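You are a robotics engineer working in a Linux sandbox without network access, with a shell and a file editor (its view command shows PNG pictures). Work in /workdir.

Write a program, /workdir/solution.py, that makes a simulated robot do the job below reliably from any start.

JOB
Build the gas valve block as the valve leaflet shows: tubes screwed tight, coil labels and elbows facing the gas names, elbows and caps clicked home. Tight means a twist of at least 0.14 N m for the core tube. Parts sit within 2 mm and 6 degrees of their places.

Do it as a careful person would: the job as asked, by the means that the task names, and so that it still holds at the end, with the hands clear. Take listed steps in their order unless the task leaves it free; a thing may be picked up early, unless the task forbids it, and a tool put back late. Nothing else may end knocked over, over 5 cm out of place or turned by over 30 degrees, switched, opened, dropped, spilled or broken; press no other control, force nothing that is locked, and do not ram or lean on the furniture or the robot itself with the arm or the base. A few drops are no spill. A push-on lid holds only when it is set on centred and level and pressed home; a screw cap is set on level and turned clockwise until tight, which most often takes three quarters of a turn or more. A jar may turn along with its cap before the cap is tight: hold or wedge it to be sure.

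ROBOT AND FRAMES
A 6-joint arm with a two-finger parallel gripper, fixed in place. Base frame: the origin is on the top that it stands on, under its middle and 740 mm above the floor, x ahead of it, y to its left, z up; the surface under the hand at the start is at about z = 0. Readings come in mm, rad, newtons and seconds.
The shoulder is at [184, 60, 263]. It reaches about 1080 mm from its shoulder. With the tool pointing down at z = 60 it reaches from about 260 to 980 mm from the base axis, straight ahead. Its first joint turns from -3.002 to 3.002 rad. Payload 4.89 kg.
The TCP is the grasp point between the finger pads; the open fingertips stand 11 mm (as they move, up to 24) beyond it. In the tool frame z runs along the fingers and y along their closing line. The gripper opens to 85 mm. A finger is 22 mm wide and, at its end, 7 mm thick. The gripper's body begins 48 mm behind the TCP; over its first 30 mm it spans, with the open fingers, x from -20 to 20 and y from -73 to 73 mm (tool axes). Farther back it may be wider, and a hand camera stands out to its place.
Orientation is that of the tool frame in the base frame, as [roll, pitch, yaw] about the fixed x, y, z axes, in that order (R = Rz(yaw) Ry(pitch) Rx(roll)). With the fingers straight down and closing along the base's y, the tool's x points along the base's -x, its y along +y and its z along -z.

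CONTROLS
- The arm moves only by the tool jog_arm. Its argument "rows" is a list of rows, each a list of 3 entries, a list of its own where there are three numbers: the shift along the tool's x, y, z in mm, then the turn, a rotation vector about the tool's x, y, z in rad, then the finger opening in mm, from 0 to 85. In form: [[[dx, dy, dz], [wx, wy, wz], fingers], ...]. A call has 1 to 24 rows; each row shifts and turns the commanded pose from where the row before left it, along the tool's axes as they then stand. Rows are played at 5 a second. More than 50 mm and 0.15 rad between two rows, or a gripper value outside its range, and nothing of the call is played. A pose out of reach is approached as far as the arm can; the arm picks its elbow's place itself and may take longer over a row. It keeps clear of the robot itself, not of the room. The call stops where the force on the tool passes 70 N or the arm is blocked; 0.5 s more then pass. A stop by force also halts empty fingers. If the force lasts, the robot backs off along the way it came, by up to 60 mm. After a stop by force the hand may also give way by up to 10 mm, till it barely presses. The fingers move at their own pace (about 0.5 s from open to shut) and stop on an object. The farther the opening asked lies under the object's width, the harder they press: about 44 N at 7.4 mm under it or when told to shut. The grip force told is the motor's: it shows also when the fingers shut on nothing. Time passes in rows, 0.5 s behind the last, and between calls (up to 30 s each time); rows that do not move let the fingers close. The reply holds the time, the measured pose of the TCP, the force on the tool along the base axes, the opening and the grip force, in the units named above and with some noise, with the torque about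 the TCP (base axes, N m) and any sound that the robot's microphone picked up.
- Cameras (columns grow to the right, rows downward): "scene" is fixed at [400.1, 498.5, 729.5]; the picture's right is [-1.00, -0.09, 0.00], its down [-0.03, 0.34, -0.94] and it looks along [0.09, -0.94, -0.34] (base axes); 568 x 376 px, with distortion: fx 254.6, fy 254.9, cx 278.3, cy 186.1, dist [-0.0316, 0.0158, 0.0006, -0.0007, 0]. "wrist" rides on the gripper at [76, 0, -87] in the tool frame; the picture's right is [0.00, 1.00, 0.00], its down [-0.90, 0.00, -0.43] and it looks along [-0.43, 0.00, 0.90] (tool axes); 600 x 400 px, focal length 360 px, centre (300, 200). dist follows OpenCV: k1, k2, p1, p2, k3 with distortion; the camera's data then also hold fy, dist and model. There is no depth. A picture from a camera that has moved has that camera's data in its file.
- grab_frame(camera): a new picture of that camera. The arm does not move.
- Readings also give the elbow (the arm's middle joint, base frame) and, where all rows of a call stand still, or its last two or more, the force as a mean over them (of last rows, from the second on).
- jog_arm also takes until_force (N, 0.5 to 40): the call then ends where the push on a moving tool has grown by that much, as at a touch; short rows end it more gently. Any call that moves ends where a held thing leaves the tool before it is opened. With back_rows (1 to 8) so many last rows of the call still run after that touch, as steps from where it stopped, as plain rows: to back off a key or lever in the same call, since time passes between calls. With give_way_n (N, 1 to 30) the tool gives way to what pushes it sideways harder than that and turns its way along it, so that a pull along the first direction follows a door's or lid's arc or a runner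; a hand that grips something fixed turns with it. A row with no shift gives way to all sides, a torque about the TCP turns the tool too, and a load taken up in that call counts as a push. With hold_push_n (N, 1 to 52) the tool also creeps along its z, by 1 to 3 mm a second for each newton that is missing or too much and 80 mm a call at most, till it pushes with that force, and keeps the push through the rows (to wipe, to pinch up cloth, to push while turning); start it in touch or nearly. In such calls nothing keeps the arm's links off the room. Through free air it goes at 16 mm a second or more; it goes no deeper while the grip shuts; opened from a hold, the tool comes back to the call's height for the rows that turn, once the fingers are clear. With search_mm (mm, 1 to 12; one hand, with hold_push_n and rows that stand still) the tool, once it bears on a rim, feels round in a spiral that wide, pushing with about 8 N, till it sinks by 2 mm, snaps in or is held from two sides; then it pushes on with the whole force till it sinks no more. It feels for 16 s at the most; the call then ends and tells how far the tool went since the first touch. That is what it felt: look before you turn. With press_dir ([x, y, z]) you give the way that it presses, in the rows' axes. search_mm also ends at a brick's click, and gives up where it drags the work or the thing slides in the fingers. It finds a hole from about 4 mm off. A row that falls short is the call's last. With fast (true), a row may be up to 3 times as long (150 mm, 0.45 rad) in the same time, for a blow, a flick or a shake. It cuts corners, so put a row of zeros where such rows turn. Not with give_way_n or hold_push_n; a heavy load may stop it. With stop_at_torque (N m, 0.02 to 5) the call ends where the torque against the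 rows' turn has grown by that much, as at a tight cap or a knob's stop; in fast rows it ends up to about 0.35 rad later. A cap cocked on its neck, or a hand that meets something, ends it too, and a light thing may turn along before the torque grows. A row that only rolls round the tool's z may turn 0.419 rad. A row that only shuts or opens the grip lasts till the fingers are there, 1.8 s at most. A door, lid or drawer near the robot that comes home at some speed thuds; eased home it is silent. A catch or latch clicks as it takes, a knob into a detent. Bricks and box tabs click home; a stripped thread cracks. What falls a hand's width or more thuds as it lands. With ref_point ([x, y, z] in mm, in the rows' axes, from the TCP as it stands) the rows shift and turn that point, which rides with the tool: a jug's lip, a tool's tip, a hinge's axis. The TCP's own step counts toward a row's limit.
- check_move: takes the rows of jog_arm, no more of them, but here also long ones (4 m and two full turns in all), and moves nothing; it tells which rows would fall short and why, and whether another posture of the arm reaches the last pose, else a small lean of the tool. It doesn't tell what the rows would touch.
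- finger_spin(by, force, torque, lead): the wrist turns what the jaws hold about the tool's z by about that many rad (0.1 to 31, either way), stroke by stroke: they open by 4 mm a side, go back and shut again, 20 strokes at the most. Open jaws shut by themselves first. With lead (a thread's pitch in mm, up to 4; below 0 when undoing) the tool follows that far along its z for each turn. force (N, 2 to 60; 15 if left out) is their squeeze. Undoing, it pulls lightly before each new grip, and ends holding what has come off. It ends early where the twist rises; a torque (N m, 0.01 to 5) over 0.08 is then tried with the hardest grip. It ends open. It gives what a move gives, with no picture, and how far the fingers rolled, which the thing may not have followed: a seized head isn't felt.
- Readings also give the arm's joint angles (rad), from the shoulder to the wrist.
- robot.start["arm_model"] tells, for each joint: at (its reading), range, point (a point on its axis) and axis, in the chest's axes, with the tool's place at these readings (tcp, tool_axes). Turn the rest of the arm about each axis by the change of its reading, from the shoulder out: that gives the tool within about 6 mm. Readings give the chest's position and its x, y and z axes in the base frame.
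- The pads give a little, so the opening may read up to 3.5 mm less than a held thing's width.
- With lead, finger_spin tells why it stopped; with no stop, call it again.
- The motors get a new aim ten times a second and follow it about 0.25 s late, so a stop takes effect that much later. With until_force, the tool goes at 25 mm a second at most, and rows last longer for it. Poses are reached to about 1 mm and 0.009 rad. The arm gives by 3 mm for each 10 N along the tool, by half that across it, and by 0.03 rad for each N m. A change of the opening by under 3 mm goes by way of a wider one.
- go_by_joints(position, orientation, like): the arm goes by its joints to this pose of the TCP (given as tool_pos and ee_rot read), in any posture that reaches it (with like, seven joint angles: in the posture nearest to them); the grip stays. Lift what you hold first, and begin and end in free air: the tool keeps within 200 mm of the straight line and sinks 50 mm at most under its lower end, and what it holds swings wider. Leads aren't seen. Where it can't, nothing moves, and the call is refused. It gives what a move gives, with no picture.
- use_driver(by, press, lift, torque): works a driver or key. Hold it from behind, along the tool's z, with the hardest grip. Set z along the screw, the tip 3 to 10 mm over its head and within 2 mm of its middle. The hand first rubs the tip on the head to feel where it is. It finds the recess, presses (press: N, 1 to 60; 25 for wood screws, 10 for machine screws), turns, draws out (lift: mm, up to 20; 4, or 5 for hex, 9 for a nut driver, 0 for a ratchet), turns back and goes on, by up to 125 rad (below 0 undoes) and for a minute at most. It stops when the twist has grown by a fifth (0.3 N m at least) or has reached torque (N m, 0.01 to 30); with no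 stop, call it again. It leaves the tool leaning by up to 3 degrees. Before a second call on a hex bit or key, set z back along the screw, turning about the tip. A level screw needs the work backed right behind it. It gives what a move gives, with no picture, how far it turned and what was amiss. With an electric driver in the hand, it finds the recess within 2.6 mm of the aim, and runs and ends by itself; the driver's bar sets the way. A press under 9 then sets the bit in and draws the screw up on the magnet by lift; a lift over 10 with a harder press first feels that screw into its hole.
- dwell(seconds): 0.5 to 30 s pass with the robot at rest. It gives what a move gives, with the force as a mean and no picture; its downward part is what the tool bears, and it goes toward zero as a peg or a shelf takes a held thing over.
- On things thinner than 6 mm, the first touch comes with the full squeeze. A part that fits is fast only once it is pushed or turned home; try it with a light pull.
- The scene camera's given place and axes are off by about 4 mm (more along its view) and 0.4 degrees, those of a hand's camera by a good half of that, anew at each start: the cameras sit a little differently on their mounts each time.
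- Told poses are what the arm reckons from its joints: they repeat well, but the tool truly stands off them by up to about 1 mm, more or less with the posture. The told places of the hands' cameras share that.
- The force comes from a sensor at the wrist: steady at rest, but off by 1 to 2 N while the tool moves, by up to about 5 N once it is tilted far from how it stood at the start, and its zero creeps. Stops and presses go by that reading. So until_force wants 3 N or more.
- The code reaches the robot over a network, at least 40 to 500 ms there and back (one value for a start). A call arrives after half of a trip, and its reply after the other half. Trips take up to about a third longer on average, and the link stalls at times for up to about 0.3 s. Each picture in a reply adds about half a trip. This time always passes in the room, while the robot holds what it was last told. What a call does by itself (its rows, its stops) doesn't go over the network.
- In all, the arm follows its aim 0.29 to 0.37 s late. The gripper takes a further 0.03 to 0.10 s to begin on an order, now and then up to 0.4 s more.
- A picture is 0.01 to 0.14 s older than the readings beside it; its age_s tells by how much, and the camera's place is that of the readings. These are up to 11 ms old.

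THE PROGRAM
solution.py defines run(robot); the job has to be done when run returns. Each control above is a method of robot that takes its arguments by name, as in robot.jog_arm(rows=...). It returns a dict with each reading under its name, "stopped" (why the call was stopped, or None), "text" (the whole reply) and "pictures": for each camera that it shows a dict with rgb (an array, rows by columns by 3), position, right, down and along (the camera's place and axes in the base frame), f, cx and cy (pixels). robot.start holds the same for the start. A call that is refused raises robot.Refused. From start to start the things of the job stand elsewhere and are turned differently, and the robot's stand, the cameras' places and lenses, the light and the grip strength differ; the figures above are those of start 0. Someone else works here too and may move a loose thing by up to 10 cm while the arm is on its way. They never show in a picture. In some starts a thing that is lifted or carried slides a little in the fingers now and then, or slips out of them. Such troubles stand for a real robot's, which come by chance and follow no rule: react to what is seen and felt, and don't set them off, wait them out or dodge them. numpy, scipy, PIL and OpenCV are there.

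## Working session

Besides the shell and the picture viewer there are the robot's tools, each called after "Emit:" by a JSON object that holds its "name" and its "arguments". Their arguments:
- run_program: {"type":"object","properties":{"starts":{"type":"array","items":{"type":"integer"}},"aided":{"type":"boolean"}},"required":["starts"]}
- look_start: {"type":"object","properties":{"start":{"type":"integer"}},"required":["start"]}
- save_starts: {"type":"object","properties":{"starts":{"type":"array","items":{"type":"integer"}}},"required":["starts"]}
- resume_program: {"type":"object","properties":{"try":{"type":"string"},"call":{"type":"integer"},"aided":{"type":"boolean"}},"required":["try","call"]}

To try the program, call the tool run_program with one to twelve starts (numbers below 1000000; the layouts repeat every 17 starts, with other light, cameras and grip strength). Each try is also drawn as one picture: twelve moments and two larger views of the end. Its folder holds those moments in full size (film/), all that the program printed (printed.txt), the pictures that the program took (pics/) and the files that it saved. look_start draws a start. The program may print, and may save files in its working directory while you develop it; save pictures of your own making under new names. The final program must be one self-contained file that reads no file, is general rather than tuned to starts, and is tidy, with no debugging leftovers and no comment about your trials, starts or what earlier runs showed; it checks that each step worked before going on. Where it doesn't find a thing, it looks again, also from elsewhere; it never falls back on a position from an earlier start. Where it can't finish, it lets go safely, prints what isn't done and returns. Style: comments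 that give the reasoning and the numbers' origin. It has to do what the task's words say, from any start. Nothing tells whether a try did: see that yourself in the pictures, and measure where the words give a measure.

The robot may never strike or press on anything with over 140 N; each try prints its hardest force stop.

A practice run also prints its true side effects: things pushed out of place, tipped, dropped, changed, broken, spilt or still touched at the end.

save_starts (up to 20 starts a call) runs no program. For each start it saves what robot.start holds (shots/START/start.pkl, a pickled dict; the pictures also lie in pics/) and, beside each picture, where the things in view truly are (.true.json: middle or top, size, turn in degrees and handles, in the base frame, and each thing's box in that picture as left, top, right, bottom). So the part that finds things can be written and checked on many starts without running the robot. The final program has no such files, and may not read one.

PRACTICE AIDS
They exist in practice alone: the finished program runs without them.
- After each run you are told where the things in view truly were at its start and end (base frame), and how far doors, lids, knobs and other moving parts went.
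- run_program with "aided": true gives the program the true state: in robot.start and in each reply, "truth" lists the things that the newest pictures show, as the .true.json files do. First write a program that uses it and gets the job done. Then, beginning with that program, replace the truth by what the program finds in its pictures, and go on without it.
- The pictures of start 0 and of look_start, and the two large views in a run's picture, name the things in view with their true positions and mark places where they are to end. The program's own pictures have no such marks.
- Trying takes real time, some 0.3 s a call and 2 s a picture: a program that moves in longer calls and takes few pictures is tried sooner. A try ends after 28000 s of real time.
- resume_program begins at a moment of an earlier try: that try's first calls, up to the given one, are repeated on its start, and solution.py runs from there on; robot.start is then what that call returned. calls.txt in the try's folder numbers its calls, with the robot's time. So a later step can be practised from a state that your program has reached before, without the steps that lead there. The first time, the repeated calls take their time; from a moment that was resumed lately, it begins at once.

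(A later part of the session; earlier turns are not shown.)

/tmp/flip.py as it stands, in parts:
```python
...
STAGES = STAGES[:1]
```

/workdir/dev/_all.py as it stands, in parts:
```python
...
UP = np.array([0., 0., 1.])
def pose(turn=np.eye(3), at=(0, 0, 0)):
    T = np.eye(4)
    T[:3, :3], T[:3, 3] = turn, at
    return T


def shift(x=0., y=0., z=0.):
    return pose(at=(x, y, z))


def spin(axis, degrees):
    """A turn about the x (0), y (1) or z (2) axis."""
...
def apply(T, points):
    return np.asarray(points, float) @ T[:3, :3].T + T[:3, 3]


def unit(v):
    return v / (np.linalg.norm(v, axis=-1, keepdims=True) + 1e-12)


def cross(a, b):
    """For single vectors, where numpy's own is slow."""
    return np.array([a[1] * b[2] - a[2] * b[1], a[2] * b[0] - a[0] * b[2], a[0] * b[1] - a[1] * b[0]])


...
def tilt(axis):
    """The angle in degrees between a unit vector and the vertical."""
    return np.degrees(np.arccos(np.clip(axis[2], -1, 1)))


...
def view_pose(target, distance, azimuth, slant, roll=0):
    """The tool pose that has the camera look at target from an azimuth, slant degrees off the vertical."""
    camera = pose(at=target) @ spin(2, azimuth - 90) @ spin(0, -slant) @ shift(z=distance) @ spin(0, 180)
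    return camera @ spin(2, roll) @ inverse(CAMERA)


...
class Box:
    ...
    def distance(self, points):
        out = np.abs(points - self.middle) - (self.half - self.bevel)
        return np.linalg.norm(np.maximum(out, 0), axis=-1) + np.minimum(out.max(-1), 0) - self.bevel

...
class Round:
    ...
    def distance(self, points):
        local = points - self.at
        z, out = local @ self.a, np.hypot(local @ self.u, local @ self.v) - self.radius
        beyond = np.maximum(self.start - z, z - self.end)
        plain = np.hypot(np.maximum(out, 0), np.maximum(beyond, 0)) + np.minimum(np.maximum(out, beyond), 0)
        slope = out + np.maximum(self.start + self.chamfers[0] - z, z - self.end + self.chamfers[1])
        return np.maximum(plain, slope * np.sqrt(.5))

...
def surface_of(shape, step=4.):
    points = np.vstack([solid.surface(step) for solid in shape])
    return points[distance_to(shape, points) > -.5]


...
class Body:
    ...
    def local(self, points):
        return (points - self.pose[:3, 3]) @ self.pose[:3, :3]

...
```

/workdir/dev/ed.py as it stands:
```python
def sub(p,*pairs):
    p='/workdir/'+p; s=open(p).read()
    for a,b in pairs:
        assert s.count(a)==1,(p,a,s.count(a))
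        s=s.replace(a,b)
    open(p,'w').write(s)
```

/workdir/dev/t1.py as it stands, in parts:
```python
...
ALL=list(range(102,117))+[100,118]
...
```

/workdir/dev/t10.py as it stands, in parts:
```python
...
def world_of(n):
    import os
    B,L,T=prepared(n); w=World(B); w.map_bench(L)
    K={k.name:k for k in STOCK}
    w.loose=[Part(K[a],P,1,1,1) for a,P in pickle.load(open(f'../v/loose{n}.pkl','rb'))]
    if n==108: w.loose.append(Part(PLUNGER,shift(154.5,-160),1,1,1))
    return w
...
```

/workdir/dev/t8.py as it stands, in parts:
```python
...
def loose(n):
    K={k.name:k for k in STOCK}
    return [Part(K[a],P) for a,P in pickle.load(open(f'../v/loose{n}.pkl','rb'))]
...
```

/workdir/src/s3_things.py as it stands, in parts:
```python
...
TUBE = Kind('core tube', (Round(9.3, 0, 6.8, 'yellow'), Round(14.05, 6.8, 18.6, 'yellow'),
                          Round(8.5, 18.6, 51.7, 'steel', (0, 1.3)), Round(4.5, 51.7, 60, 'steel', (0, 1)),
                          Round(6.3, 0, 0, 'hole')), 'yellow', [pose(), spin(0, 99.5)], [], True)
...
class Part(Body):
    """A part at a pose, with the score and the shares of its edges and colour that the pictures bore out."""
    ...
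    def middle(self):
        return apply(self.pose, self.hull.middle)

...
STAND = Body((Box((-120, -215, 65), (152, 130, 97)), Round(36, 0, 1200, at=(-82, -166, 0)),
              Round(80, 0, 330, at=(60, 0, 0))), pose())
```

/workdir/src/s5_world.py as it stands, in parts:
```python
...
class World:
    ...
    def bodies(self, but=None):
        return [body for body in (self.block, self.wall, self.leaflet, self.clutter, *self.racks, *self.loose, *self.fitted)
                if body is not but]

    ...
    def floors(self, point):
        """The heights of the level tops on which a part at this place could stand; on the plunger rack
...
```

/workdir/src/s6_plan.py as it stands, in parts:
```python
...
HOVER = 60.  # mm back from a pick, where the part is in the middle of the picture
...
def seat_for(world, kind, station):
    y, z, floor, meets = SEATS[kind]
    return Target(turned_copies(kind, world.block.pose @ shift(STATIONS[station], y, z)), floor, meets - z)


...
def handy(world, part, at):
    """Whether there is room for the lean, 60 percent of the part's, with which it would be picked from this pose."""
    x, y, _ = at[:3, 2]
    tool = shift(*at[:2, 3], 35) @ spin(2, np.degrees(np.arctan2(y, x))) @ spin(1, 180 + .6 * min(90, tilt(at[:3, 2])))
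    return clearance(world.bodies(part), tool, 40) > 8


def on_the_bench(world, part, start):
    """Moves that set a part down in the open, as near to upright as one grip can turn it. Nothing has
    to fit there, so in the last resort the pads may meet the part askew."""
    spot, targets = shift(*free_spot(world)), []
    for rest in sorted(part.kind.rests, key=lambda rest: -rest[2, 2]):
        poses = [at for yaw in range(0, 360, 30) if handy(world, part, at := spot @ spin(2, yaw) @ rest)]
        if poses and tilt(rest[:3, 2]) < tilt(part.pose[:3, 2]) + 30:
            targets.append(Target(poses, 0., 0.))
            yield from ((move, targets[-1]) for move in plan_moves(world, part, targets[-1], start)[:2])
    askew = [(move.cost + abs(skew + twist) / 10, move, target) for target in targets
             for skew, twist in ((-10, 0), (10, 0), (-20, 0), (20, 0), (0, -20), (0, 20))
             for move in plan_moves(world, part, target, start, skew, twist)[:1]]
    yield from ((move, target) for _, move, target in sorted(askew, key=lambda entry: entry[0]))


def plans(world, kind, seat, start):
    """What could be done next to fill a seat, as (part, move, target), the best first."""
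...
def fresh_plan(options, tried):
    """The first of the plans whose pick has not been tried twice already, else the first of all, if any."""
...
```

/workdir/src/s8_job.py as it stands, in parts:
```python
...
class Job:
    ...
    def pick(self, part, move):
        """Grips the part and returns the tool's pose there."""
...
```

```bash
cd /workdir/dev && export OMP_NUM_THREADS=1 && python - <<'EOF'
from ed import sub
sub('src/s6_plan.py',
("""        poses = [at for yaw in range(0, 360, 30) if handy(world, part, at := spot @ spin(2, yaw) @ rest)]
""","""        poses = [at @ spin(2, turn) for yaw in range(0, 360, 30) if handy(world, part, at := spot @ spin(2, yaw) @ rest)
                 for turn in range(0, 360, 45 if part.kind.is_round else 360)]
"""))
EOF
cat > t31.py <<'EOF'
from t10 import *
import collections
# random drops: can the planner get the part home?
def state(n,stage,rng):
    w=world_of(n); k=rng.integers(3); steps=[s for st in STAGES[:stage] for s in st]+STAGES[stage][:k]
    for kind,st in steps:
        w.loose.remove(next(p for p in w.loose if p.kind is kind))
        w.fitted.append(Part(kind,seat_for(w,kind,st).poses[0]@shift(z=-3*(kind is TUBE))))
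    kind,st=STAGES[stage][k]
    src=next(p for p in w.loose if p.kind is kind); w.loose.remove(src)
    rest=[p for p in w.loose if p.kind is kind]
    return w,kind,st,src,rest
def drop(w,kind,st,src,rng):
    seat=seat_for(w,kind,st).poses[0][:3,3]
    for _ in range(500):
        u=rng.choice([0,rng.random(),1],p=[.3,.55,.15])
        p=src.middle*(1-u)+seat*u+rng.normal(0,25,3); p[2]=0
        r=rng.integers(len(kind.rests)); at=shift(p[0],p[1],max(w.floors(p)[:1+0] if 0 else [h for h in w.floors(p) if h!=19-6.8][-1:]))@spin(2,rng.random()*360)@kind.rests[r]
        part=Part(kind,at); pts=apply(at,surface_of(kind.shape))
        if min(b.distance(pts).min() for b in (STAND,*w.bodies()))>-.3:
            if kind.is_round and abs(at[2,2])<.5 and rng.random()<.6:   # rolls till it meets something
                d=unit(cross(at[:3,2],UP))*rng.choice([-1,1])
                for s in range(80):
                    if min(b.distance(pts+d).min() for b in (STAND,*w.bodies()))<-.3 or at[2,3]>18: break
                    pts=pts+d; at=shift(*d)@at
                part=Part(kind,at)
            return part,r
def chain(w,kind,st):
    now=w.block.pose@view_pose((0,0,43),300,-90,25); seat=seat_for(w,kind,st); out=[]; tried=[]
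    for k in range(6):
        o=fresh_plan(plans(w,kind,seat,now),tried)
        if not o: return False,out+['NONE']
        p,m,tg=o; tried.append(m.pick); p.pose=m.place@m.held; now=m.place@shift(z=-HOVER)
        if not tg.entry: p.pose=min(tg.poses,key=lambda a:np.abs(a-p.pose).sum())
        out.append(f"{'' if p.kind is kind else 'other '}{'seat' if tg is seat else 'port' if tg.entry else 'bench'} c{m.cost:.0f} w{m.width:.0f} l{tilt(-m.pick[:3,2]):.0f}/{tilt(-m.place[:3,2]):.0f} t{tilt(p.pose[:3,2]):.0f}")
        if tg is seat: return True,out
    return False,out
if __name__=='__main__':
  stats=collections.Counter()
  for seed in (range(int(sys.argv[1]),int(sys.argv[2])) if len(sys.argv)==3 else map(int,sys.argv[1].split(','))):
    rng=np.random.default_rng(seed); n=ALL[rng.integers(len(ALL))]
    w,kind,st,src,rest=state(n,seed%5,rng); d=drop(w,kind,st,src,rng)
    if not d: continue
    part,r=d
    for q in rest:
        w.loose.remove(q)
    w.loose.append(part); where=w.block.local(part.middle).round(); t0=time.time(); tl=tilt(part.pose[:3,2]); rad=np.hypot(*part.middle[:2])
    near=min(b.distance(apply(part.pose,surface_of(kind.shape))+[0,0,1.5]).min() for b in w.bodies(part))
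    ok,out=chain(w,kind,st); stats[kind.name.split()[-1],ok]+=1
    if not ok or len(out)>3 or len(sys.argv)==2: print(seed,n,'OK  ' if ok else 'FAIL',kind.name,st,f't{tl:.0f}',where,f'r{rad:.0f} near {near:.0f}',f'{time.time()-t0:.0f}s',*out,sep=' | ',flush=True)
  print(sorted(stats.items()))
EOF
(timeout 570 python t31.py 0 100 > /tmp/a.txt 2>&1 & timeout 570 python t31.py 100 200 > /tmp/b.txt 2>&1; wait); cat /tmp/a.txt /tmp/b.txt | cut -c1-230
```

```text
4 | 114 | FAIL | cap | blue | t90 | [ 40. -26.  54.] | r599 near 2 | 8s | bench c7 w12 l20/20 t90 | bench c3 w12 l0/0 t90 | bench c3 w12 l0/0 t90 | bench c3 w12 l0/0 t90 | bench c3 w12 l0/0 t90 | bench c4 w12 l10/10 t90
9 | 109 | FAIL | cap | blue | t180 | [222. -15.  11.] | r396 near 1 | 2s | bench c7 w22 l0/0 t180 | bench c6 w22 l0/0 t180 | bench c6 w22 l0/0 t180 | bench c6 w22 l0/0 t180 | bench c6 w22 l0/0 t180 | bench c6 w22 l0/0 t180
19 | 112 | FAIL | cap | red | t180 | [  34. -152.    6.] | r533 near 85 | 3s | bench c6 w22 l0/0 t180 | bench c6 w22 l0/0 t180 | bench c6 w22 l0/0 t180 | bench c6 w22 l0/0 t180 | bench c6 w22 l0/0 t180 | bench c13 w22 l31/31 t180
24 | 108 | FAIL | cap | green | t90 | [135. -67.  11.] | r579 near 1 | 4s | bench c7 w12 l0/45 t90 | bench c8 w22 l30/30 t90 | bench c7 w12 l15/45 t90 | bench c8 w22 l30/30 t90 | bench c7 w12 l15/45 t90 | bench c8 w12 l30/45 t90
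29 | 100 | FAIL | cap | green | t90 | [100.  67.  19.] | r613 near 3 | 4s | bench c4 w12 l15/0 t90 | bench c3 w12 l0/0 t90 | bench c3 w12 l0/0 t90 | bench c3 w12 l0/0 t90 | bench c3 w12 l0/0 t90 | bench c4 w12 l10/10 t90
39 | 118 | FAIL | cap | red | t180 | [369. 159.   6.] | r436 near 82 | 2s | bench c16 w22 l60/60 t180 | bench c6 w22 l0/0 t180 | bench c6 w22 l0/0 t180 | bench c6 w22 l0/0 t180 | bench c6 w22 l0/0 t180 | bench c6 w22 l0/0 t180
49 | 102 | FAIL | cap | red | t180 | [108. -91.   6.] | r438 near 24 | 2s | bench c6 w22 l0/0 t180 | bench c6 w22 l0/0 t180 | bench c6 w22 l0/0 t180 | bench c6 w22 l0/0 t180 | bench c6 w22 l0/0 t180 | bench c13 w22 l31/31 t180
59 | 115 | FAIL | cap | red | t180 | [155. -97.   6.] | r394 near 1 | 3s | bench c7 w22 l0/0 t180 | bench c6 w22 l0/0 t180 | bench c6 w22 l0/0 t180 | bench c6 w22 l0/0 t180 | bench c6 w22 l0/0 t180 | bench c13 w22 l31/31 t180
64 | 110 | FAIL | cap | blue | t180 | [ 70. 126.   6.] | r597 near 24 | 4s | bench c7 w22 l0/0 t180 | bench c6 w22 l0/0 t180 | bench c6 w22 l0/0 t180 | bench c6 w22 l0/0 t180 | bench c6 w22 l0/0 t180 | bench c13 w22 l31/31 t180
69 | 102 | FAIL | cap | red | t180 | [25. 60. 14.] | r589 near 1 | 12s | NONE
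74 | 105 | FAIL | cap | blue | t90 | [169.   1.  16.] | r451 near 2 | 2s | bench c4 w12 l0/0 t90 | bench c3 w12 l0/0 t90 | bench c3 w12 l0/0 t90 | bench c3 w12 l0/0 t90 | bench c3 w12 l0/0 t90 | bench c3 w12 l0/0 t90
79 | 103 | FAIL | cap | blue | t0 | [34.  7. 49.] | r595 near 1 | 6s | NONE
84 | 113 | FAIL | cap | blue | t90 | [38. 27. 54.] | r667 near -0 | 6s | bench c13 w12 l20/20 t90 | bench c4 w12 l0/0 t90 | bench c3 w12 l0/0 t90 | bench c3 w12 l0/0 t90 | bench c3 w12 l0/0 t90 | bench c4 w12 l10/10 t90
89 | 116 | FAIL | cap | red | t180 | [107. -80.   6.] | r518 near 13 | 3s | bench c6 w22 l0/0 t180 | bench c6 w22 l0/0 t180 | bench c6 w22 l0/0 t180 | bench c6 w22 l0/0 t180 | bench c6 w22 l0/0 t180 | bench c13 w22 l31/31 t180
109 | 111 | FAIL | cap | red | t180 | [ 19. -25.  49.] | r548 near 0 | 11s | NONE
114 | 104 | FAIL | cap | blue | t90 | [188. -23.  16.] | r422 near 1 | 2s | bench c4 w12 l0/0 t90 | bench c3 w12 l0/0 t90 | bench c3 w12 l0/0 t90 | bench c3 w12 l0/0 t90 | bench c3 w12 l0/0 t90 | bench c3 w12 l0/0 t90
119 | 109 | FAIL | cap | blue | t180 | [136.  14.   6.] | r484 near 4 | 2s | bench c10 w22 l0/0 t180 | bench c6 w22 l0/0 t180 | bench c6 w22 l0/0 t180 | bench c6 w22 l0/0 t180 | bench c6 w22 l0/0 t180 | bench c6 w22 l0/0 t180
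124 | 116 | FAIL | cap | blue | t0 | [ 46. -10.  49.] | r600 near 1 | 4s | NONE
129 | 111 | FAIL | cap | red | t180 | [ -98. -189.    6.] | r606 near 105 | 1s | bench c6 w22 l0/0 t180 | bench c6 w22 l0/0 t180 | bench c6 w22 l0/0 t180 | bench c6 w22 l0/0 t180 | bench c6 w22 l0/0 t180 | bench c6 w22 l0/0 t180
134 | 115 | FAIL | cap | blue | t90 | [129.  -9.  16.] | r464 near 1 | 2s | bench c8 w12 l30/0 t90 | bench c4 w12 l0/0 t90 | bench c3 w12 l0/0 t90 | bench c3 w12 l0/0 t90 | bench c3 w12 l0/0 t90 | bench c3 w12 l0/0 t90
144 | 107 | FAIL | cap | blue | t180 | [ 117. -137.    6.] | r506 near 53 | 3s | bench c6 w22 l0/0 t180 | bench c6 w22 l0/0 t180 | bench c6 w22 l0/0 t180 | bench c6 w22 l0/0 t180 | bench c6 w22 l0/0 t180 | bench c13 w22 l31/31 t18
159 | 116 | FAIL | cap | blue | t180 | [118. 121.   6.] | r602 near 38 | 3s | bench c6 w22 l0/0 t180 | bench c6 w22 l0/0 t180 | bench c6 w22 l0/0 t180 | bench c6 w22 l0/0 t180 | bench c6 w22 l0/0 t180 | bench c13 w22 l31/31 t180
164 | 111 | FAIL | cap | green | t90 | [123. -70.  11.] | r435 near 8 | 5s | bench c5 w12 l0/0 t90 | bench c3 w12 l0/0 t90 | bench c3 w12 l0/0 t90 | bench c3 w12 l0/0 t90 | bench c3 w12 l0/0 t90 | bench c4 w12 l10/10 t90
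169 | 100 | FAIL | cap | red | t180 | [  57. -107.    6.] | r572 near 40 | 3s | bench c6 w22 l0/0 t180 | bench c6 w22 l0/0 t180 | bench c6 w22 l0/0 t180 | bench c6 w22 l0/0 t180 | bench c6 w22 l0/0 t180 | bench c13 w22 l31/31 t180
174 | 108 | FAIL | cap | blue | t180 | [113.  26.  14.] | r602 near -2 | 6s | NONE
184 | 108 | FAIL | cap | green | t90 | [ 85. -65.  11.] | r534 near 1 | 7s | bench c12 w12 l30/45 t90 | bench c8 w22 l30/30 t90 | bench c7 w12 l15/45 t90 | bench c8 w22 l30/30 t90 | bench c7 w12 l15/45 t90 | bench c8 w12 l30/45 t9
189 | 108 | FAIL | cap | red | t180 | [232. 130.   6.] | r757 near 12 | 5s | bench c10 w22 l30/30 t180 | bench c10 w22 l30/30 t180 | bench c10 w22 l30/30 t180 | bench c10 w22 l30/30 t180 | bench c10 w22 l30/30 t180 | bench c10 w22
```

```bash
cd /workdir && wc -l src/* && ls dev && cat src/s1* src/s2* src/s3*
```

```text
   145 src/s1_geom.py
   182 src/s2_shapes.py
    86 src/s3_things.py
   340 src/s4_vision.py
   244 src/s5_world.py
   439 src/s6_plan.py
   108 src/s7_arm.py
   453 src/s8_job.py
  1997 total
_all.py
a.py
base.py
build.py
ed.py
exp.py
fake.py
fb.py
fit0.py
fr.py
g1.py
h7.npy
inject.py
k.py
lay.py
lg.sh
m1.py
m2.py
m3.py
m4.py
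m5.py
mont.py
self_exp.py
selfan.py
show.py
survey_exp.py
sv.py
t1.py
t10.py
t11.py
t12.py
t13.py
t14.py
t15.py
t16.py
t17.py
t18.py
t19.py
t2.py
t20.py
t21.py
t22.py
t23.py
t24.py
t25.py
t26.py
t27.py
t28.py
t29.py
t3.py
t30.py
t31.py
t4.py
t5.py
t6.py
t7.py
t8.py
t9.py
trace.py
vw.py
import itertools
from collections import namedtuple
from contextlib import suppress
from copy import copy
from functools import lru_cache

import cv2
import numpy as np
from scipy import ndimage
from scipy.spatial.transform import Rotation

# ---------------------------------------------------------------------------------------------
# Poses (4 x 4 matrices, mm) and the arm's kinematics
# ---------------------------------------------------------------------------------------------

UP = np.array([0., 0., 1.])


def pose(turn=np.eye(3), at=(0, 0, 0)):
    T = np.eye(4)
    T[:3, :3], T[:3, 3] = turn, at
    return T


def shift(x=0., y=0., z=0.):
    return pose(at=(x, y, z))


def spin(axis, degrees):
    """A turn about the x (0), y (1) or z (2) axis."""
    T = np.eye(4)
    i, j = (axis + 1) % 3, (axis + 2) % 3
    T[i, i] = T[j, j] = np.cos(np.radians(degrees))
    T[j, i] = np.sin(np.radians(degrees))
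    T[i, j] = -T[j, i]
    return T


def inverse(T):
    return pose(T[:3, :3].T, -T[:3, :3].T @ T[:3, 3])


def apply(T, points):
    return np.asarray(points, float) @ T[:3, :3].T + T[:3, 3]


def unit(v):
    return v / (np.linalg.norm(v, axis=-1, keepdims=True) + 1e-12)


def cross(a, b):
    """For single vectors, where numpy's own is slow."""
    return np.array([a[1] * b[2] - a[2] * b[1], a[2] * b[0] - a[0] * b[2], a[0] * b[1] - a[1] * b[0]])


def turn_between(A, B):
    """The rotation vector that takes pose A's axes to pose B's, in A's axes."""
    return Rotation.from_matrix(A[:3, :3].T @ B[:3, :3]).as_rotvec()


def nudged(T, step):
    """T shifted by step[:3] and turned by step[3:], both in its own axes."""
    return T @ pose(Rotation.from_rotvec(step[3:]).as_matrix(), step[:3])


def pointed(T, axis):
    """T turned about its origin, by as little as will do, to have its z along a unit vector."""
    normal = cross(T[:3, 2], axis)
    angle = np.arctan2(np.linalg.norm(normal), T[:3, 2] @ axis)
    return pose(Rotation.from_rotvec(angle * unit(normal)).as_matrix() @ T[:3, :3], T[:3, 3])


def apart(A, B):
    return np.linalg.norm(A[:3, 3] - B[:3, 3])


def tilt(axis):
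    """The angle in degrees between a unit vector and the vertical."""
    return np.degrees(np.arccos(np.clip(axis[2], -1, 1)))


# Link lengths and joint ranges as robot.start["arm_model"] gives them. Plans stay 0.1 rad inside the
# ranges, and more at the elbow, since a stretched arm follows a straight line badly.
SHOULDER = np.array([60., 0., 263.])
UPPER_ARM, FOREARM, SIDEWAYS, WRIST, HAND = 425., 392., 134., 100., 242.
JOINT_RANGES = np.array([[-2.97, -1.66, 0., -1.15, 0.2, -3.05], [2.97, 1.95, 2.86, 4.76, 2.94, 3.05]])
PLAN_RANGES = JOINT_RANGES + [[.1, .1, .25, .1, .15, .1], [-.1, -.1, -.1, -.1, -.15, -.1]]


def within(q, ranges):
    return ((q >= ranges[0]) & (q <= ranges[1])).all()


def arm_axes(q1):
    """The level directions along and across the arm's plane."""
    return np.array([np.cos(q1), np.sin(q1), 0.]), np.array([-np.sin(q1), np.cos(q1), 0.])


def joints_for(tool):
    """The six joint angles for a tool pose, elbow up as at the start; None if out of reach."""
    ahead = tool[:3, 2]
    wrist = tool[:3, 3] - HAND * ahead - SHOULDER
    radius = np.hypot(wrist[0], wrist[1])
    if radius < SIDEWAYS + 25:
        return None
    q1 = np.arctan2(wrist[1], wrist[0]) - np.arcsin(SIDEWAYS / radius)
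    along, across = arm_axes(q1)
    link = unit(cross(ahead, across))
    x, z = (wrist - WRIST * link) @ along, wrist[2] - WRIST * link[2]
    bend = (x * x + z * z - UPPER_ARM ** 2 - FOREARM ** 2) / (2 * UPPER_ARM * FOREARM)
    if abs(bend) > 1.02:
        return None
    q3 = np.arccos(np.clip(bend, -1, 1))
    q2 = np.arctan2(x, z) - np.arctan2(FOREARM * np.sin(q3), UPPER_ARM + FOREARM * bend)
    q4 = q2 + q3 + np.arctan2(link[2], link @ along)
    q5 = np.arccos(np.clip(ahead @ across, -1, 1))
    q = np.array([q1, q2, q3, q4, q5, np.arctan2(tool[:3, 1] @ link, -tool[:3, 0] @ link)])
    return q if within(q, JOINT_RANGES) else None


def arm_at(q):
    """The tool pose for joint angles q, and the links as (one end, other end, radius)."""
    along, across = arm_axes(q[0])
    elbow = SHOULDER + UPPER_ARM * (np.sin(q[1]) * along + np.cos(q[1]) * UP)
    knuckle = elbow + FOREARM * (np.sin(q[1] + q[2]) * along + np.cos(q[1] + q[2]) * UP)
    link = np.cos(q[3] - q[1] - q[2]) * along + np.sin(q[3] - q[1] - q[2]) * UP
    ahead = np.cos(q[4]) * across + np.sin(q[4]) * cross(across, link)
    wrist = knuckle + SIDEWAYS * across + WRIST * link
    x = -link * np.cos(q[5]) - cross(ahead, link) * np.sin(q[5])
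    tool = pose(np.c_[x, cross(ahead, x), ahead], wrist + HAND * ahead)
    links = [(SHOULDER + 138 * across, elbow + 138 * across, 72), (elbow + 138 * across, elbow, 72),
             (elbow, knuckle, 55), (knuckle - 20 * across, knuckle + SIDEWAYS * across, 56),
             (wrist - 130 * link, wrist, 56), (wrist - 30 * ahead, wrist + 90 * ahead, 52),
             (knuckle - 35 * across, knuckle + 35 * across, 72)]
    return tool, links


# The hand camera's pose on the tool, from the robot's description (x right, y down, z ahead).
CAMERA = pose(np.array([[0, 1, 0], [-.9026, 0, -.4305], [-.4305, 0, .9026]]).T, (76, 0, -87))


def view_pose(target, distance, azimuth, slant, roll=0):
    """The tool pose that has the camera look at target from an azimuth, slant degrees off the vertical."""
    camera = pose(at=target) @ spin(2, azimuth - 90) @ spin(0, -slant) @ shift(z=distance) @ spin(0, 180)
    return camera @ spin(2, roll) @ inverse(CAMERA)
# ---------------------------------------------------------------------------------------------
# Solids. A shape is a tuple of them; it serves both to find a thing in pictures and to keep clear of it.
# ---------------------------------------------------------------------------------------------

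class Box:
    WAYS = np.repeat(np.eye(3), 4, 0)
    CORNERS = np.array([np.roll([0., a, b], k) for k in range(3) for a in (-1, 1) for b in (-1, 1)])

    def __init__(self, low, high, colour='', bevel=0.):
        self.low, self.high = np.array(low, float), np.array(high, float)
        self.middle, self.half = (self.low + self.high) / 2, (self.high - self.low) / 2
        self.colour, self.bevel = colour, bevel

    def distance(self, points):
        out = np.abs(points - self.middle) - (self.half - self.bevel)
        return np.linalg.norm(np.maximum(out, 0), axis=-1) + np.minimum(out.max(-1), 0) - self.bevel

    def surface(self, step):
        grid = np.stack(np.meshgrid(*[np.linspace(-1, 1, 2 + int(2 * h / step)) for h in self.half]), -1)
        grid = grid.reshape(-1, 3)
        return self.middle + self.half * grid[np.abs(grid).max(1) == 1]

    def edges(self, eye, step):
        """Points on the edges and the edges' directions."""
        cores = self.middle + self.CORNERS * (self.half - self.bevel)
        # A rounded edge shows its outline where one face is seen, and its crest where both are.
        out = unit(np.cross(self.WAYS, eye - cores))
        out *= np.sign((out * self.CORNERS).sum(1, keepdims=True))
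        out = np.where((out * self.CORNERS).min(1, keepdims=True) < 0, unit(self.CORNERS), out)
        halves = self.WAYS @ self.half - 1.5 * self.bevel
        counts = (2 * halves / step + .3).astype(int)
        edge = np.repeat(np.arange(12), counts)
        along = ((np.arange(len(edge)) - (np.cumsum(counts) - counts)[edge] + .5) / counts[edge] * 2 - 1) * halves[edge]
        return (cores + self.bevel * out)[edge] + along[:, None] * self.WAYS[edge], self.WAYS[edge]


class Round:
    """A cylinder along the x (0), y (1) or z (2) axis, with chamfered ends."""

    def __init__(self, radius, start, end, colour='', chamfers=(0, 0), at=(0, 0, 0), axis=2):
        self.radius, self.start, self.end, self.colour, self.chamfers = radius, start, end, colour, chamfers
        self.at = np.array(at, float)
        self.a, self.u, self.v = np.roll(np.eye(3), -axis, 0)
        self.low = self.at + start * self.a - radius * (self.u + self.v)
        self.high = self.at + end * self.a + radius * (self.u + self.v)
        self.rings = {(radius, start + chamfers[0]), (radius, end - chamfers[1]),
                      (radius - chamfers[0], start), (radius - chamfers[1], end)}

    def distance(self, points):
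        local = points - self.at
        z, out = local @ self.a, np.hypot(local @ self.u, local @ self.v) - self.radius
        beyond = np.maximum(self.start - z, z - self.end)
        plain = np.hypot(np.maximum(out, 0), np.maximum(beyond, 0)) + np.minimum(np.maximum(out, beyond), 0)
        slope = out + np.maximum(self.start + self.chamfers[0] - z, z - self.end + self.chamfers[1])
        return np.maximum(plain, slope * np.sqrt(.5))

    def ring(self, radius, z, step):
        angles = np.linspace(0, 2 * np.pi, max(8, int(2 * np.pi * radius / step)), endpoint=False)[:, None]
        cos, sin = np.cos(angles), np.sin(angles)
        return self.at + z * self.a + radius * (cos * self.u + sin * self.v), cos * self.v - sin * self.u

    def surface(self, step):
        heights = np.linspace(self.start, self.end, 2 + int((self.end - self.start) / step))
        rings = [(self.radius, z) for z in heights]
        rings += itertools.product(np.arange(self.radius - step, 0, -step), (self.start, self.end))
        return np.vstack([self.ring(radius, z, step)[0] for radius, z in rings])

    def edges(self, eye, step):
        """Points on the rims and on the outline as seen from eye, and the edges' directions."""
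        points, ways = map(list, zip(*[self.ring(radius, z, step) for radius, z in sorted(self.rings)]))
        x, y = (eye - self.at) @ self.u, (eye - self.at) @ self.v
        start, length = self.start + self.chamfers[0], self.end - self.start - sum(self.chamfers)
        if np.hypot(x, y) > self.radius and length > 1:
            count = max(1, int(length / step))
            line = self.at + np.outer(start + length * (np.arange(count) + .5) / count, self.a)
            for angle in np.arctan2(y, x) + np.array([-1, 1]) * np.arccos(self.radius / np.hypot(x, y)):
                points.append(line + self.radius * (np.cos(angle) * self.u + np.sin(angle) * self.v))
                ways.append(np.tile(self.a, (count, 1)))
        return np.vstack(points), np.vstack(ways)


class Tent:
    """A leaflet card that leans back from its foot at y = 0; all behind its face counts as solid."""
    LEAN = 27.

    def __init__(self, left, right):
        self.low, self.high = np.array([left, 0., 0.]), np.array([right, 200., 267.])
        self.box = Box(self.low, self.high)

    def distance(self, points):
        return np.maximum(self.box.distance(points), points @ -spin(0, -self.LEAN)[:3, 1])


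class Ground:
    """A grid over the bench in the block's frame. Its covered cells make a solid: unknown things that
    count as 90 mm tall, and as tall as the leaflet along the back of the bench."""
    CELL = 2.
    X, Y = np.meshgrid(np.arange(-700, 760, CELL), np.arange(-420, 400, CELL))
    low, high = np.array([-700., -420., 0.]), np.array([760., 400., 270.])

    def __init__(self, covered):
        self.maps = [(self.CELL * (ndimage.distance_transform_edt(~cells) - 1), height)
                     for cells, height in ((covered, 90), (covered & (self.Y > 150), 270)) if cells.any()]

    @classmethod
    def points(cls, frame, height=0.):
        return apply(frame, np.dstack([cls.X, cls.Y, np.full(cls.X.shape, height)]))

    def distance(self, points):
        cells = np.rint((points[..., :2] - self.low[:2]) / self.CELL).astype(int)
        i, j = cells[..., 1].clip(0, self.X.shape[0] - 1), cells[..., 0].clip(0, self.X.shape[1] - 1)
        return np.min([np.maximum(flat[i, j], points[..., 2] - height) for flat, height in self.maps]
                      + [np.full(i.shape, 999.)], 0)


def distance_to(shape, points):
    return np.min([solid.distance(points) for solid in shape], 0)


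@lru_cache(None)
def surface_of(shape, step=4.):
    points = np.vstack([solid.surface(step) for solid in shape])
    return points[distance_to(shape, points) > -.5]


def fingertip(opening):
    """How far the fingertips stand beyond the TCP: they swing on 57.5 mm links, from 11 mm when open."""
    return np.sqrt(57.5 ** 2 - (opening / 2 - 5.7) ** 2) - 33


PAD_HALF = 11.  # half a finger's width
HAND_BODY = (Box((-20, -45, -105), (20, 45, -48)), Round(40, -150, -78), Box((-56, -20, -128), (-30, 20, -88)),
             Box((54, -22, -112), (98, 22, -65)), Box((30, -10, -135), (80, 10, -95)))


@lru_cache(None)
def finger_shape(opening):
    """Pads, finger backs and links, as measured in pictures of the gripper; the pads come first."""
    y, tip = opening / 2, fingertip(opening)
    # Half the width, how far out, and from where to where along the tool.
    boxes = ((PAD_HALF, y + 7.5, tip - 38, tip), (9, y + 15, tip - 40, tip - 10), (9, y + 21, tip - 45, tip - 24),
             (9, y + 27, tip - 50, tip - 35), (20, y + 15, -50, tip - 37), (14.5, y + 32, -50, tip - 44),
             (14.5, 44 + .7 * y, -50, tip - 53), (14.5, 56 + .4 * y, -105, -48))
    return tuple(Box((-half, min(side * y, side * out), back), (half, max(side * y, side * out), front))
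                 for half, out, back, front in boxes for side in (-1, 1))


@lru_cache(None)
def hand_balls(opening):
    """The hand's surface as points, each with a margin that grows with the doubt about that part's size."""
    fingers = finger_shape(opening)
    groups = [(surface_of(fingers[:4], 4.), 0.), (surface_of(fingers[4:], 8.), .5), (surface_of(HAND_BODY, 10.), 4.)]
    return np.vstack([p for p, _ in groups]), np.concatenate([np.full(len(p), margin) for p, margin in groups])


class Body:
    """A shape at a pose."""

    def __init__(self, shape, at):
        self.shape, self.pose = shape, at
        low, high = np.min([s.low for s in shape], 0), np.max([s.high for s in shape], 0)
        self.hull = Box(low, high)

    def local(self, points):
        return (points - self.pose[:3, 3]) @ self.pose[:3, :3]

    def distance(self, points):
        return distance_to(self.shape, self.local(points))

    def holds(self, points):
        """Which of the points lie inside."""
        local = self.local(points)
        inside = (np.abs(local - self.hull.middle) < self.hull.half).all(-1)
        if inside.any():
            inside[inside] = distance_to(self.shape, local[inside]) < -.12
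        return inside

    def gap(self, points, radii, enough):
        """The least distance to balls of these radii, or enough if it is more."""
        local = self.local(points)
        near = (np.abs(local - self.hull.middle) - self.hull.half).max(1) - radii < enough
        return min(enough, (distance_to(self.shape, local[near]) - radii[near]).min()) if near.any() else enough
# ---------------------------------------------------------------------------------------------
# The things of the job. Sizes are those of the parts, measured in hand-camera pictures.
# The block's frame: origin on the bench under the middle of its top, x from the green to the blue
# station, y away from the gas names. Each part's frame stands as it does when it is fitted.
# ---------------------------------------------------------------------------------------------

STATIONS = {'green': -66., 'red': 0., 'blue': 66.}
BLOCK_TOP, PORT_Y, BORE_Y = 43., -22., 20.
BLOCK = (Box((-102, -42, 0), (102, 42, BLOCK_TOP)), Box((-120, -56, 0), (120, 60, 8)),
         *(Round(5.5, 8, 13, at=(x, y, 0)) for x in (-111, 111) for y in (-26, 30)))
BLOCK_MARKS = (Box((-102, -42, BLOCK_TOP - .01), (102, 42, BLOCK_TOP)),
               *(Round(radius, BLOCK_TOP, BLOCK_TOP, at=(x, y, 0))
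                 for x in STATIONS.values() for radius, y in ((12.9, PORT_Y), (10.15, BORE_Y))))
PLUNGER_RACK = (Box((-80, -90, 0), (80, 90, 19)),)
COIL_RACK = (Box((-90, -75, 0), (90, 75, 5)),
             *(Round(radius, 5, top, at=(x, -44, 0)) for x in (-62, 0, 62) for radius, top in ((8, 11.5), (3.7, 16))))
LEAFLET = (Tent(-211, 211),)
LEAFLET_FACE = (Box((-210, 0, 0), (210, .1, 297)),)


class Kind:
    """A sort of part: its shape, the colour that gives it away, the ways it can lie on a level top, and
    the turns after which it looks much the same."""

    def __init__(self, name, shape, colour, rests, twins, is_round=False):
        self.name, self.shape, self.colour, self.twins, self.is_round = name, shape, colour, twins, is_round
        self.skin = surface_of(shape, 1.2)
        self.colours = np.array([solid.colour for solid in shape])[
            np.argmin([solid.distance(self.skin) - .001 * k for k, solid in enumerate(shape)], 0)]
        self.middle = self.skin[self.colours == colour].mean(0)
        self.rests = [self.laid(turn) for turn in rests]
        self.overturned = shift(z=shape[0].high[2]) @ spin(1, 180)

    def laid(self, turn):
        """The pose with these axes that stands on z = 0 with its middle over the origin."""
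        x, y, _ = turn[:3, :3] @ self.middle
        return pose(turn[:3, :3], (-x, -y, -(self.skin @ turn[2, :3]).min()))


def elbow_kind(colour):
    """The origin is where the hose's axis (along -y) meets the stem's (along -z)."""
    shape = (Round(3.9, -23, -9, 'steel'), Round(7, -22, -7, colour, axis=1), Round(7.5, -24.5, -22, 'dark', axis=1),
             Box((-8, -8, -10), (8, 8, 8), colour, 1.5))
    rests = [spin(1, 90), spin(1, -90), spin(0, 37), spin(0, -90), spin(0, 90), spin(0, 180)]
    return Kind(colour + ' elbow', shape, colour, rests, [spin(1, angle) for angle in (90, 180, 270)])


PLUNGER = Kind('plunger', (Round(5.95, 1.7, 40, 'steel', (0, 1.3)), Round(5.7, 0, 1.7, 'dark')), 'steel',
               [pose(), spin(0, 90), spin(0, 180)], [shift(z=40) @ spin(0, 180)], True)
TUBE = Kind('core tube', (Round(9.3, 0, 6.8, 'yellow'), Round(14.05, 6.8, 18.6, 'yellow'),
                          Round(8.5, 18.6, 51.7, 'steel', (0, 1.3)), Round(4.5, 51.7, 60, 'steel', (0, 1)),
                          Round(6.3, 0, 0, 'hole')), 'yellow', [pose(), spin(0, 99.5)], [], True)
CAP = Kind('cap', (Round(11.1, 0, 12.5, 'yellow', (0, 1.3)), Round(5, 0, 0, 'hole')), 'yellow',
           [pose(), spin(0, 90), spin(0, 180)], [shift(z=12.5) @ spin(0, 180)], True)
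COIL = Kind('coil', (Box((-16, -18, 0), (16, 18, 34), 'dark', 1.5), Box((-10.5, 17, 5), (10.5, 21, 29), 'dark'),
                     *(Box((x - .6, 21, 14.5), (x + .6, 29, 20.5), 'yellow') for x in (-6.9, 0, 6.9)),
                     Box((-12, -18.05, 8.5), (12, -18, 25.5), 'light'), Round(9.5, 0, 0, 'hole'), Round(9.5, 34, 34, 'hole')),
            'dark', [pose(), spin(1, 180), spin(1, 90), spin(1, -90), spin(0, 90), spin(0, -53), spin(0, -127)],
            [shift(z=17) @ pose(turn) @ shift(z=-17) for turn in Rotation.create_group('O').as_matrix()])
ELBOWS = {colour: elbow_kind(colour) for colour in STATIONS}
STOCK = {COIL: 3, **{kind: 1 for kind in ELBOWS.values()}, TUBE: 3, CAP: 3, PLUNGER: 3}


class Part(Body):
    """A part at a pose, with the score and the shares of its edges and colour that the pictures bore out."""

    def __init__(self, kind, at, score=0., edges=0., colour=0.):
        super().__init__(kind.shape, at)
        self.kind, self.score, self.edges, self.colour = kind, score, edges, colour
        self.clicked = False

    @property
    def plausible(self):
        return self.edges > .52 and self.colour > .1

    @property
    def middle(self):
        return apply(self.pose, self.hull.middle)

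    def overlaps(self, other):
        return other.distance(apply(self.pose, np.vstack([surface_of(self.shape), self.kind.middle]))).min() < -2.5


# The robot's own foot in the base frame: a raised plate, the camera mast and the first joint's housing.
STAND = Body((Box((-120, -215, 65), (152, 130, 97)), Round(36, 0, 1200, at=(-82, -166, 0)),
              Round(80, 0, 330, at=(60, 0, 0))), pose())
```

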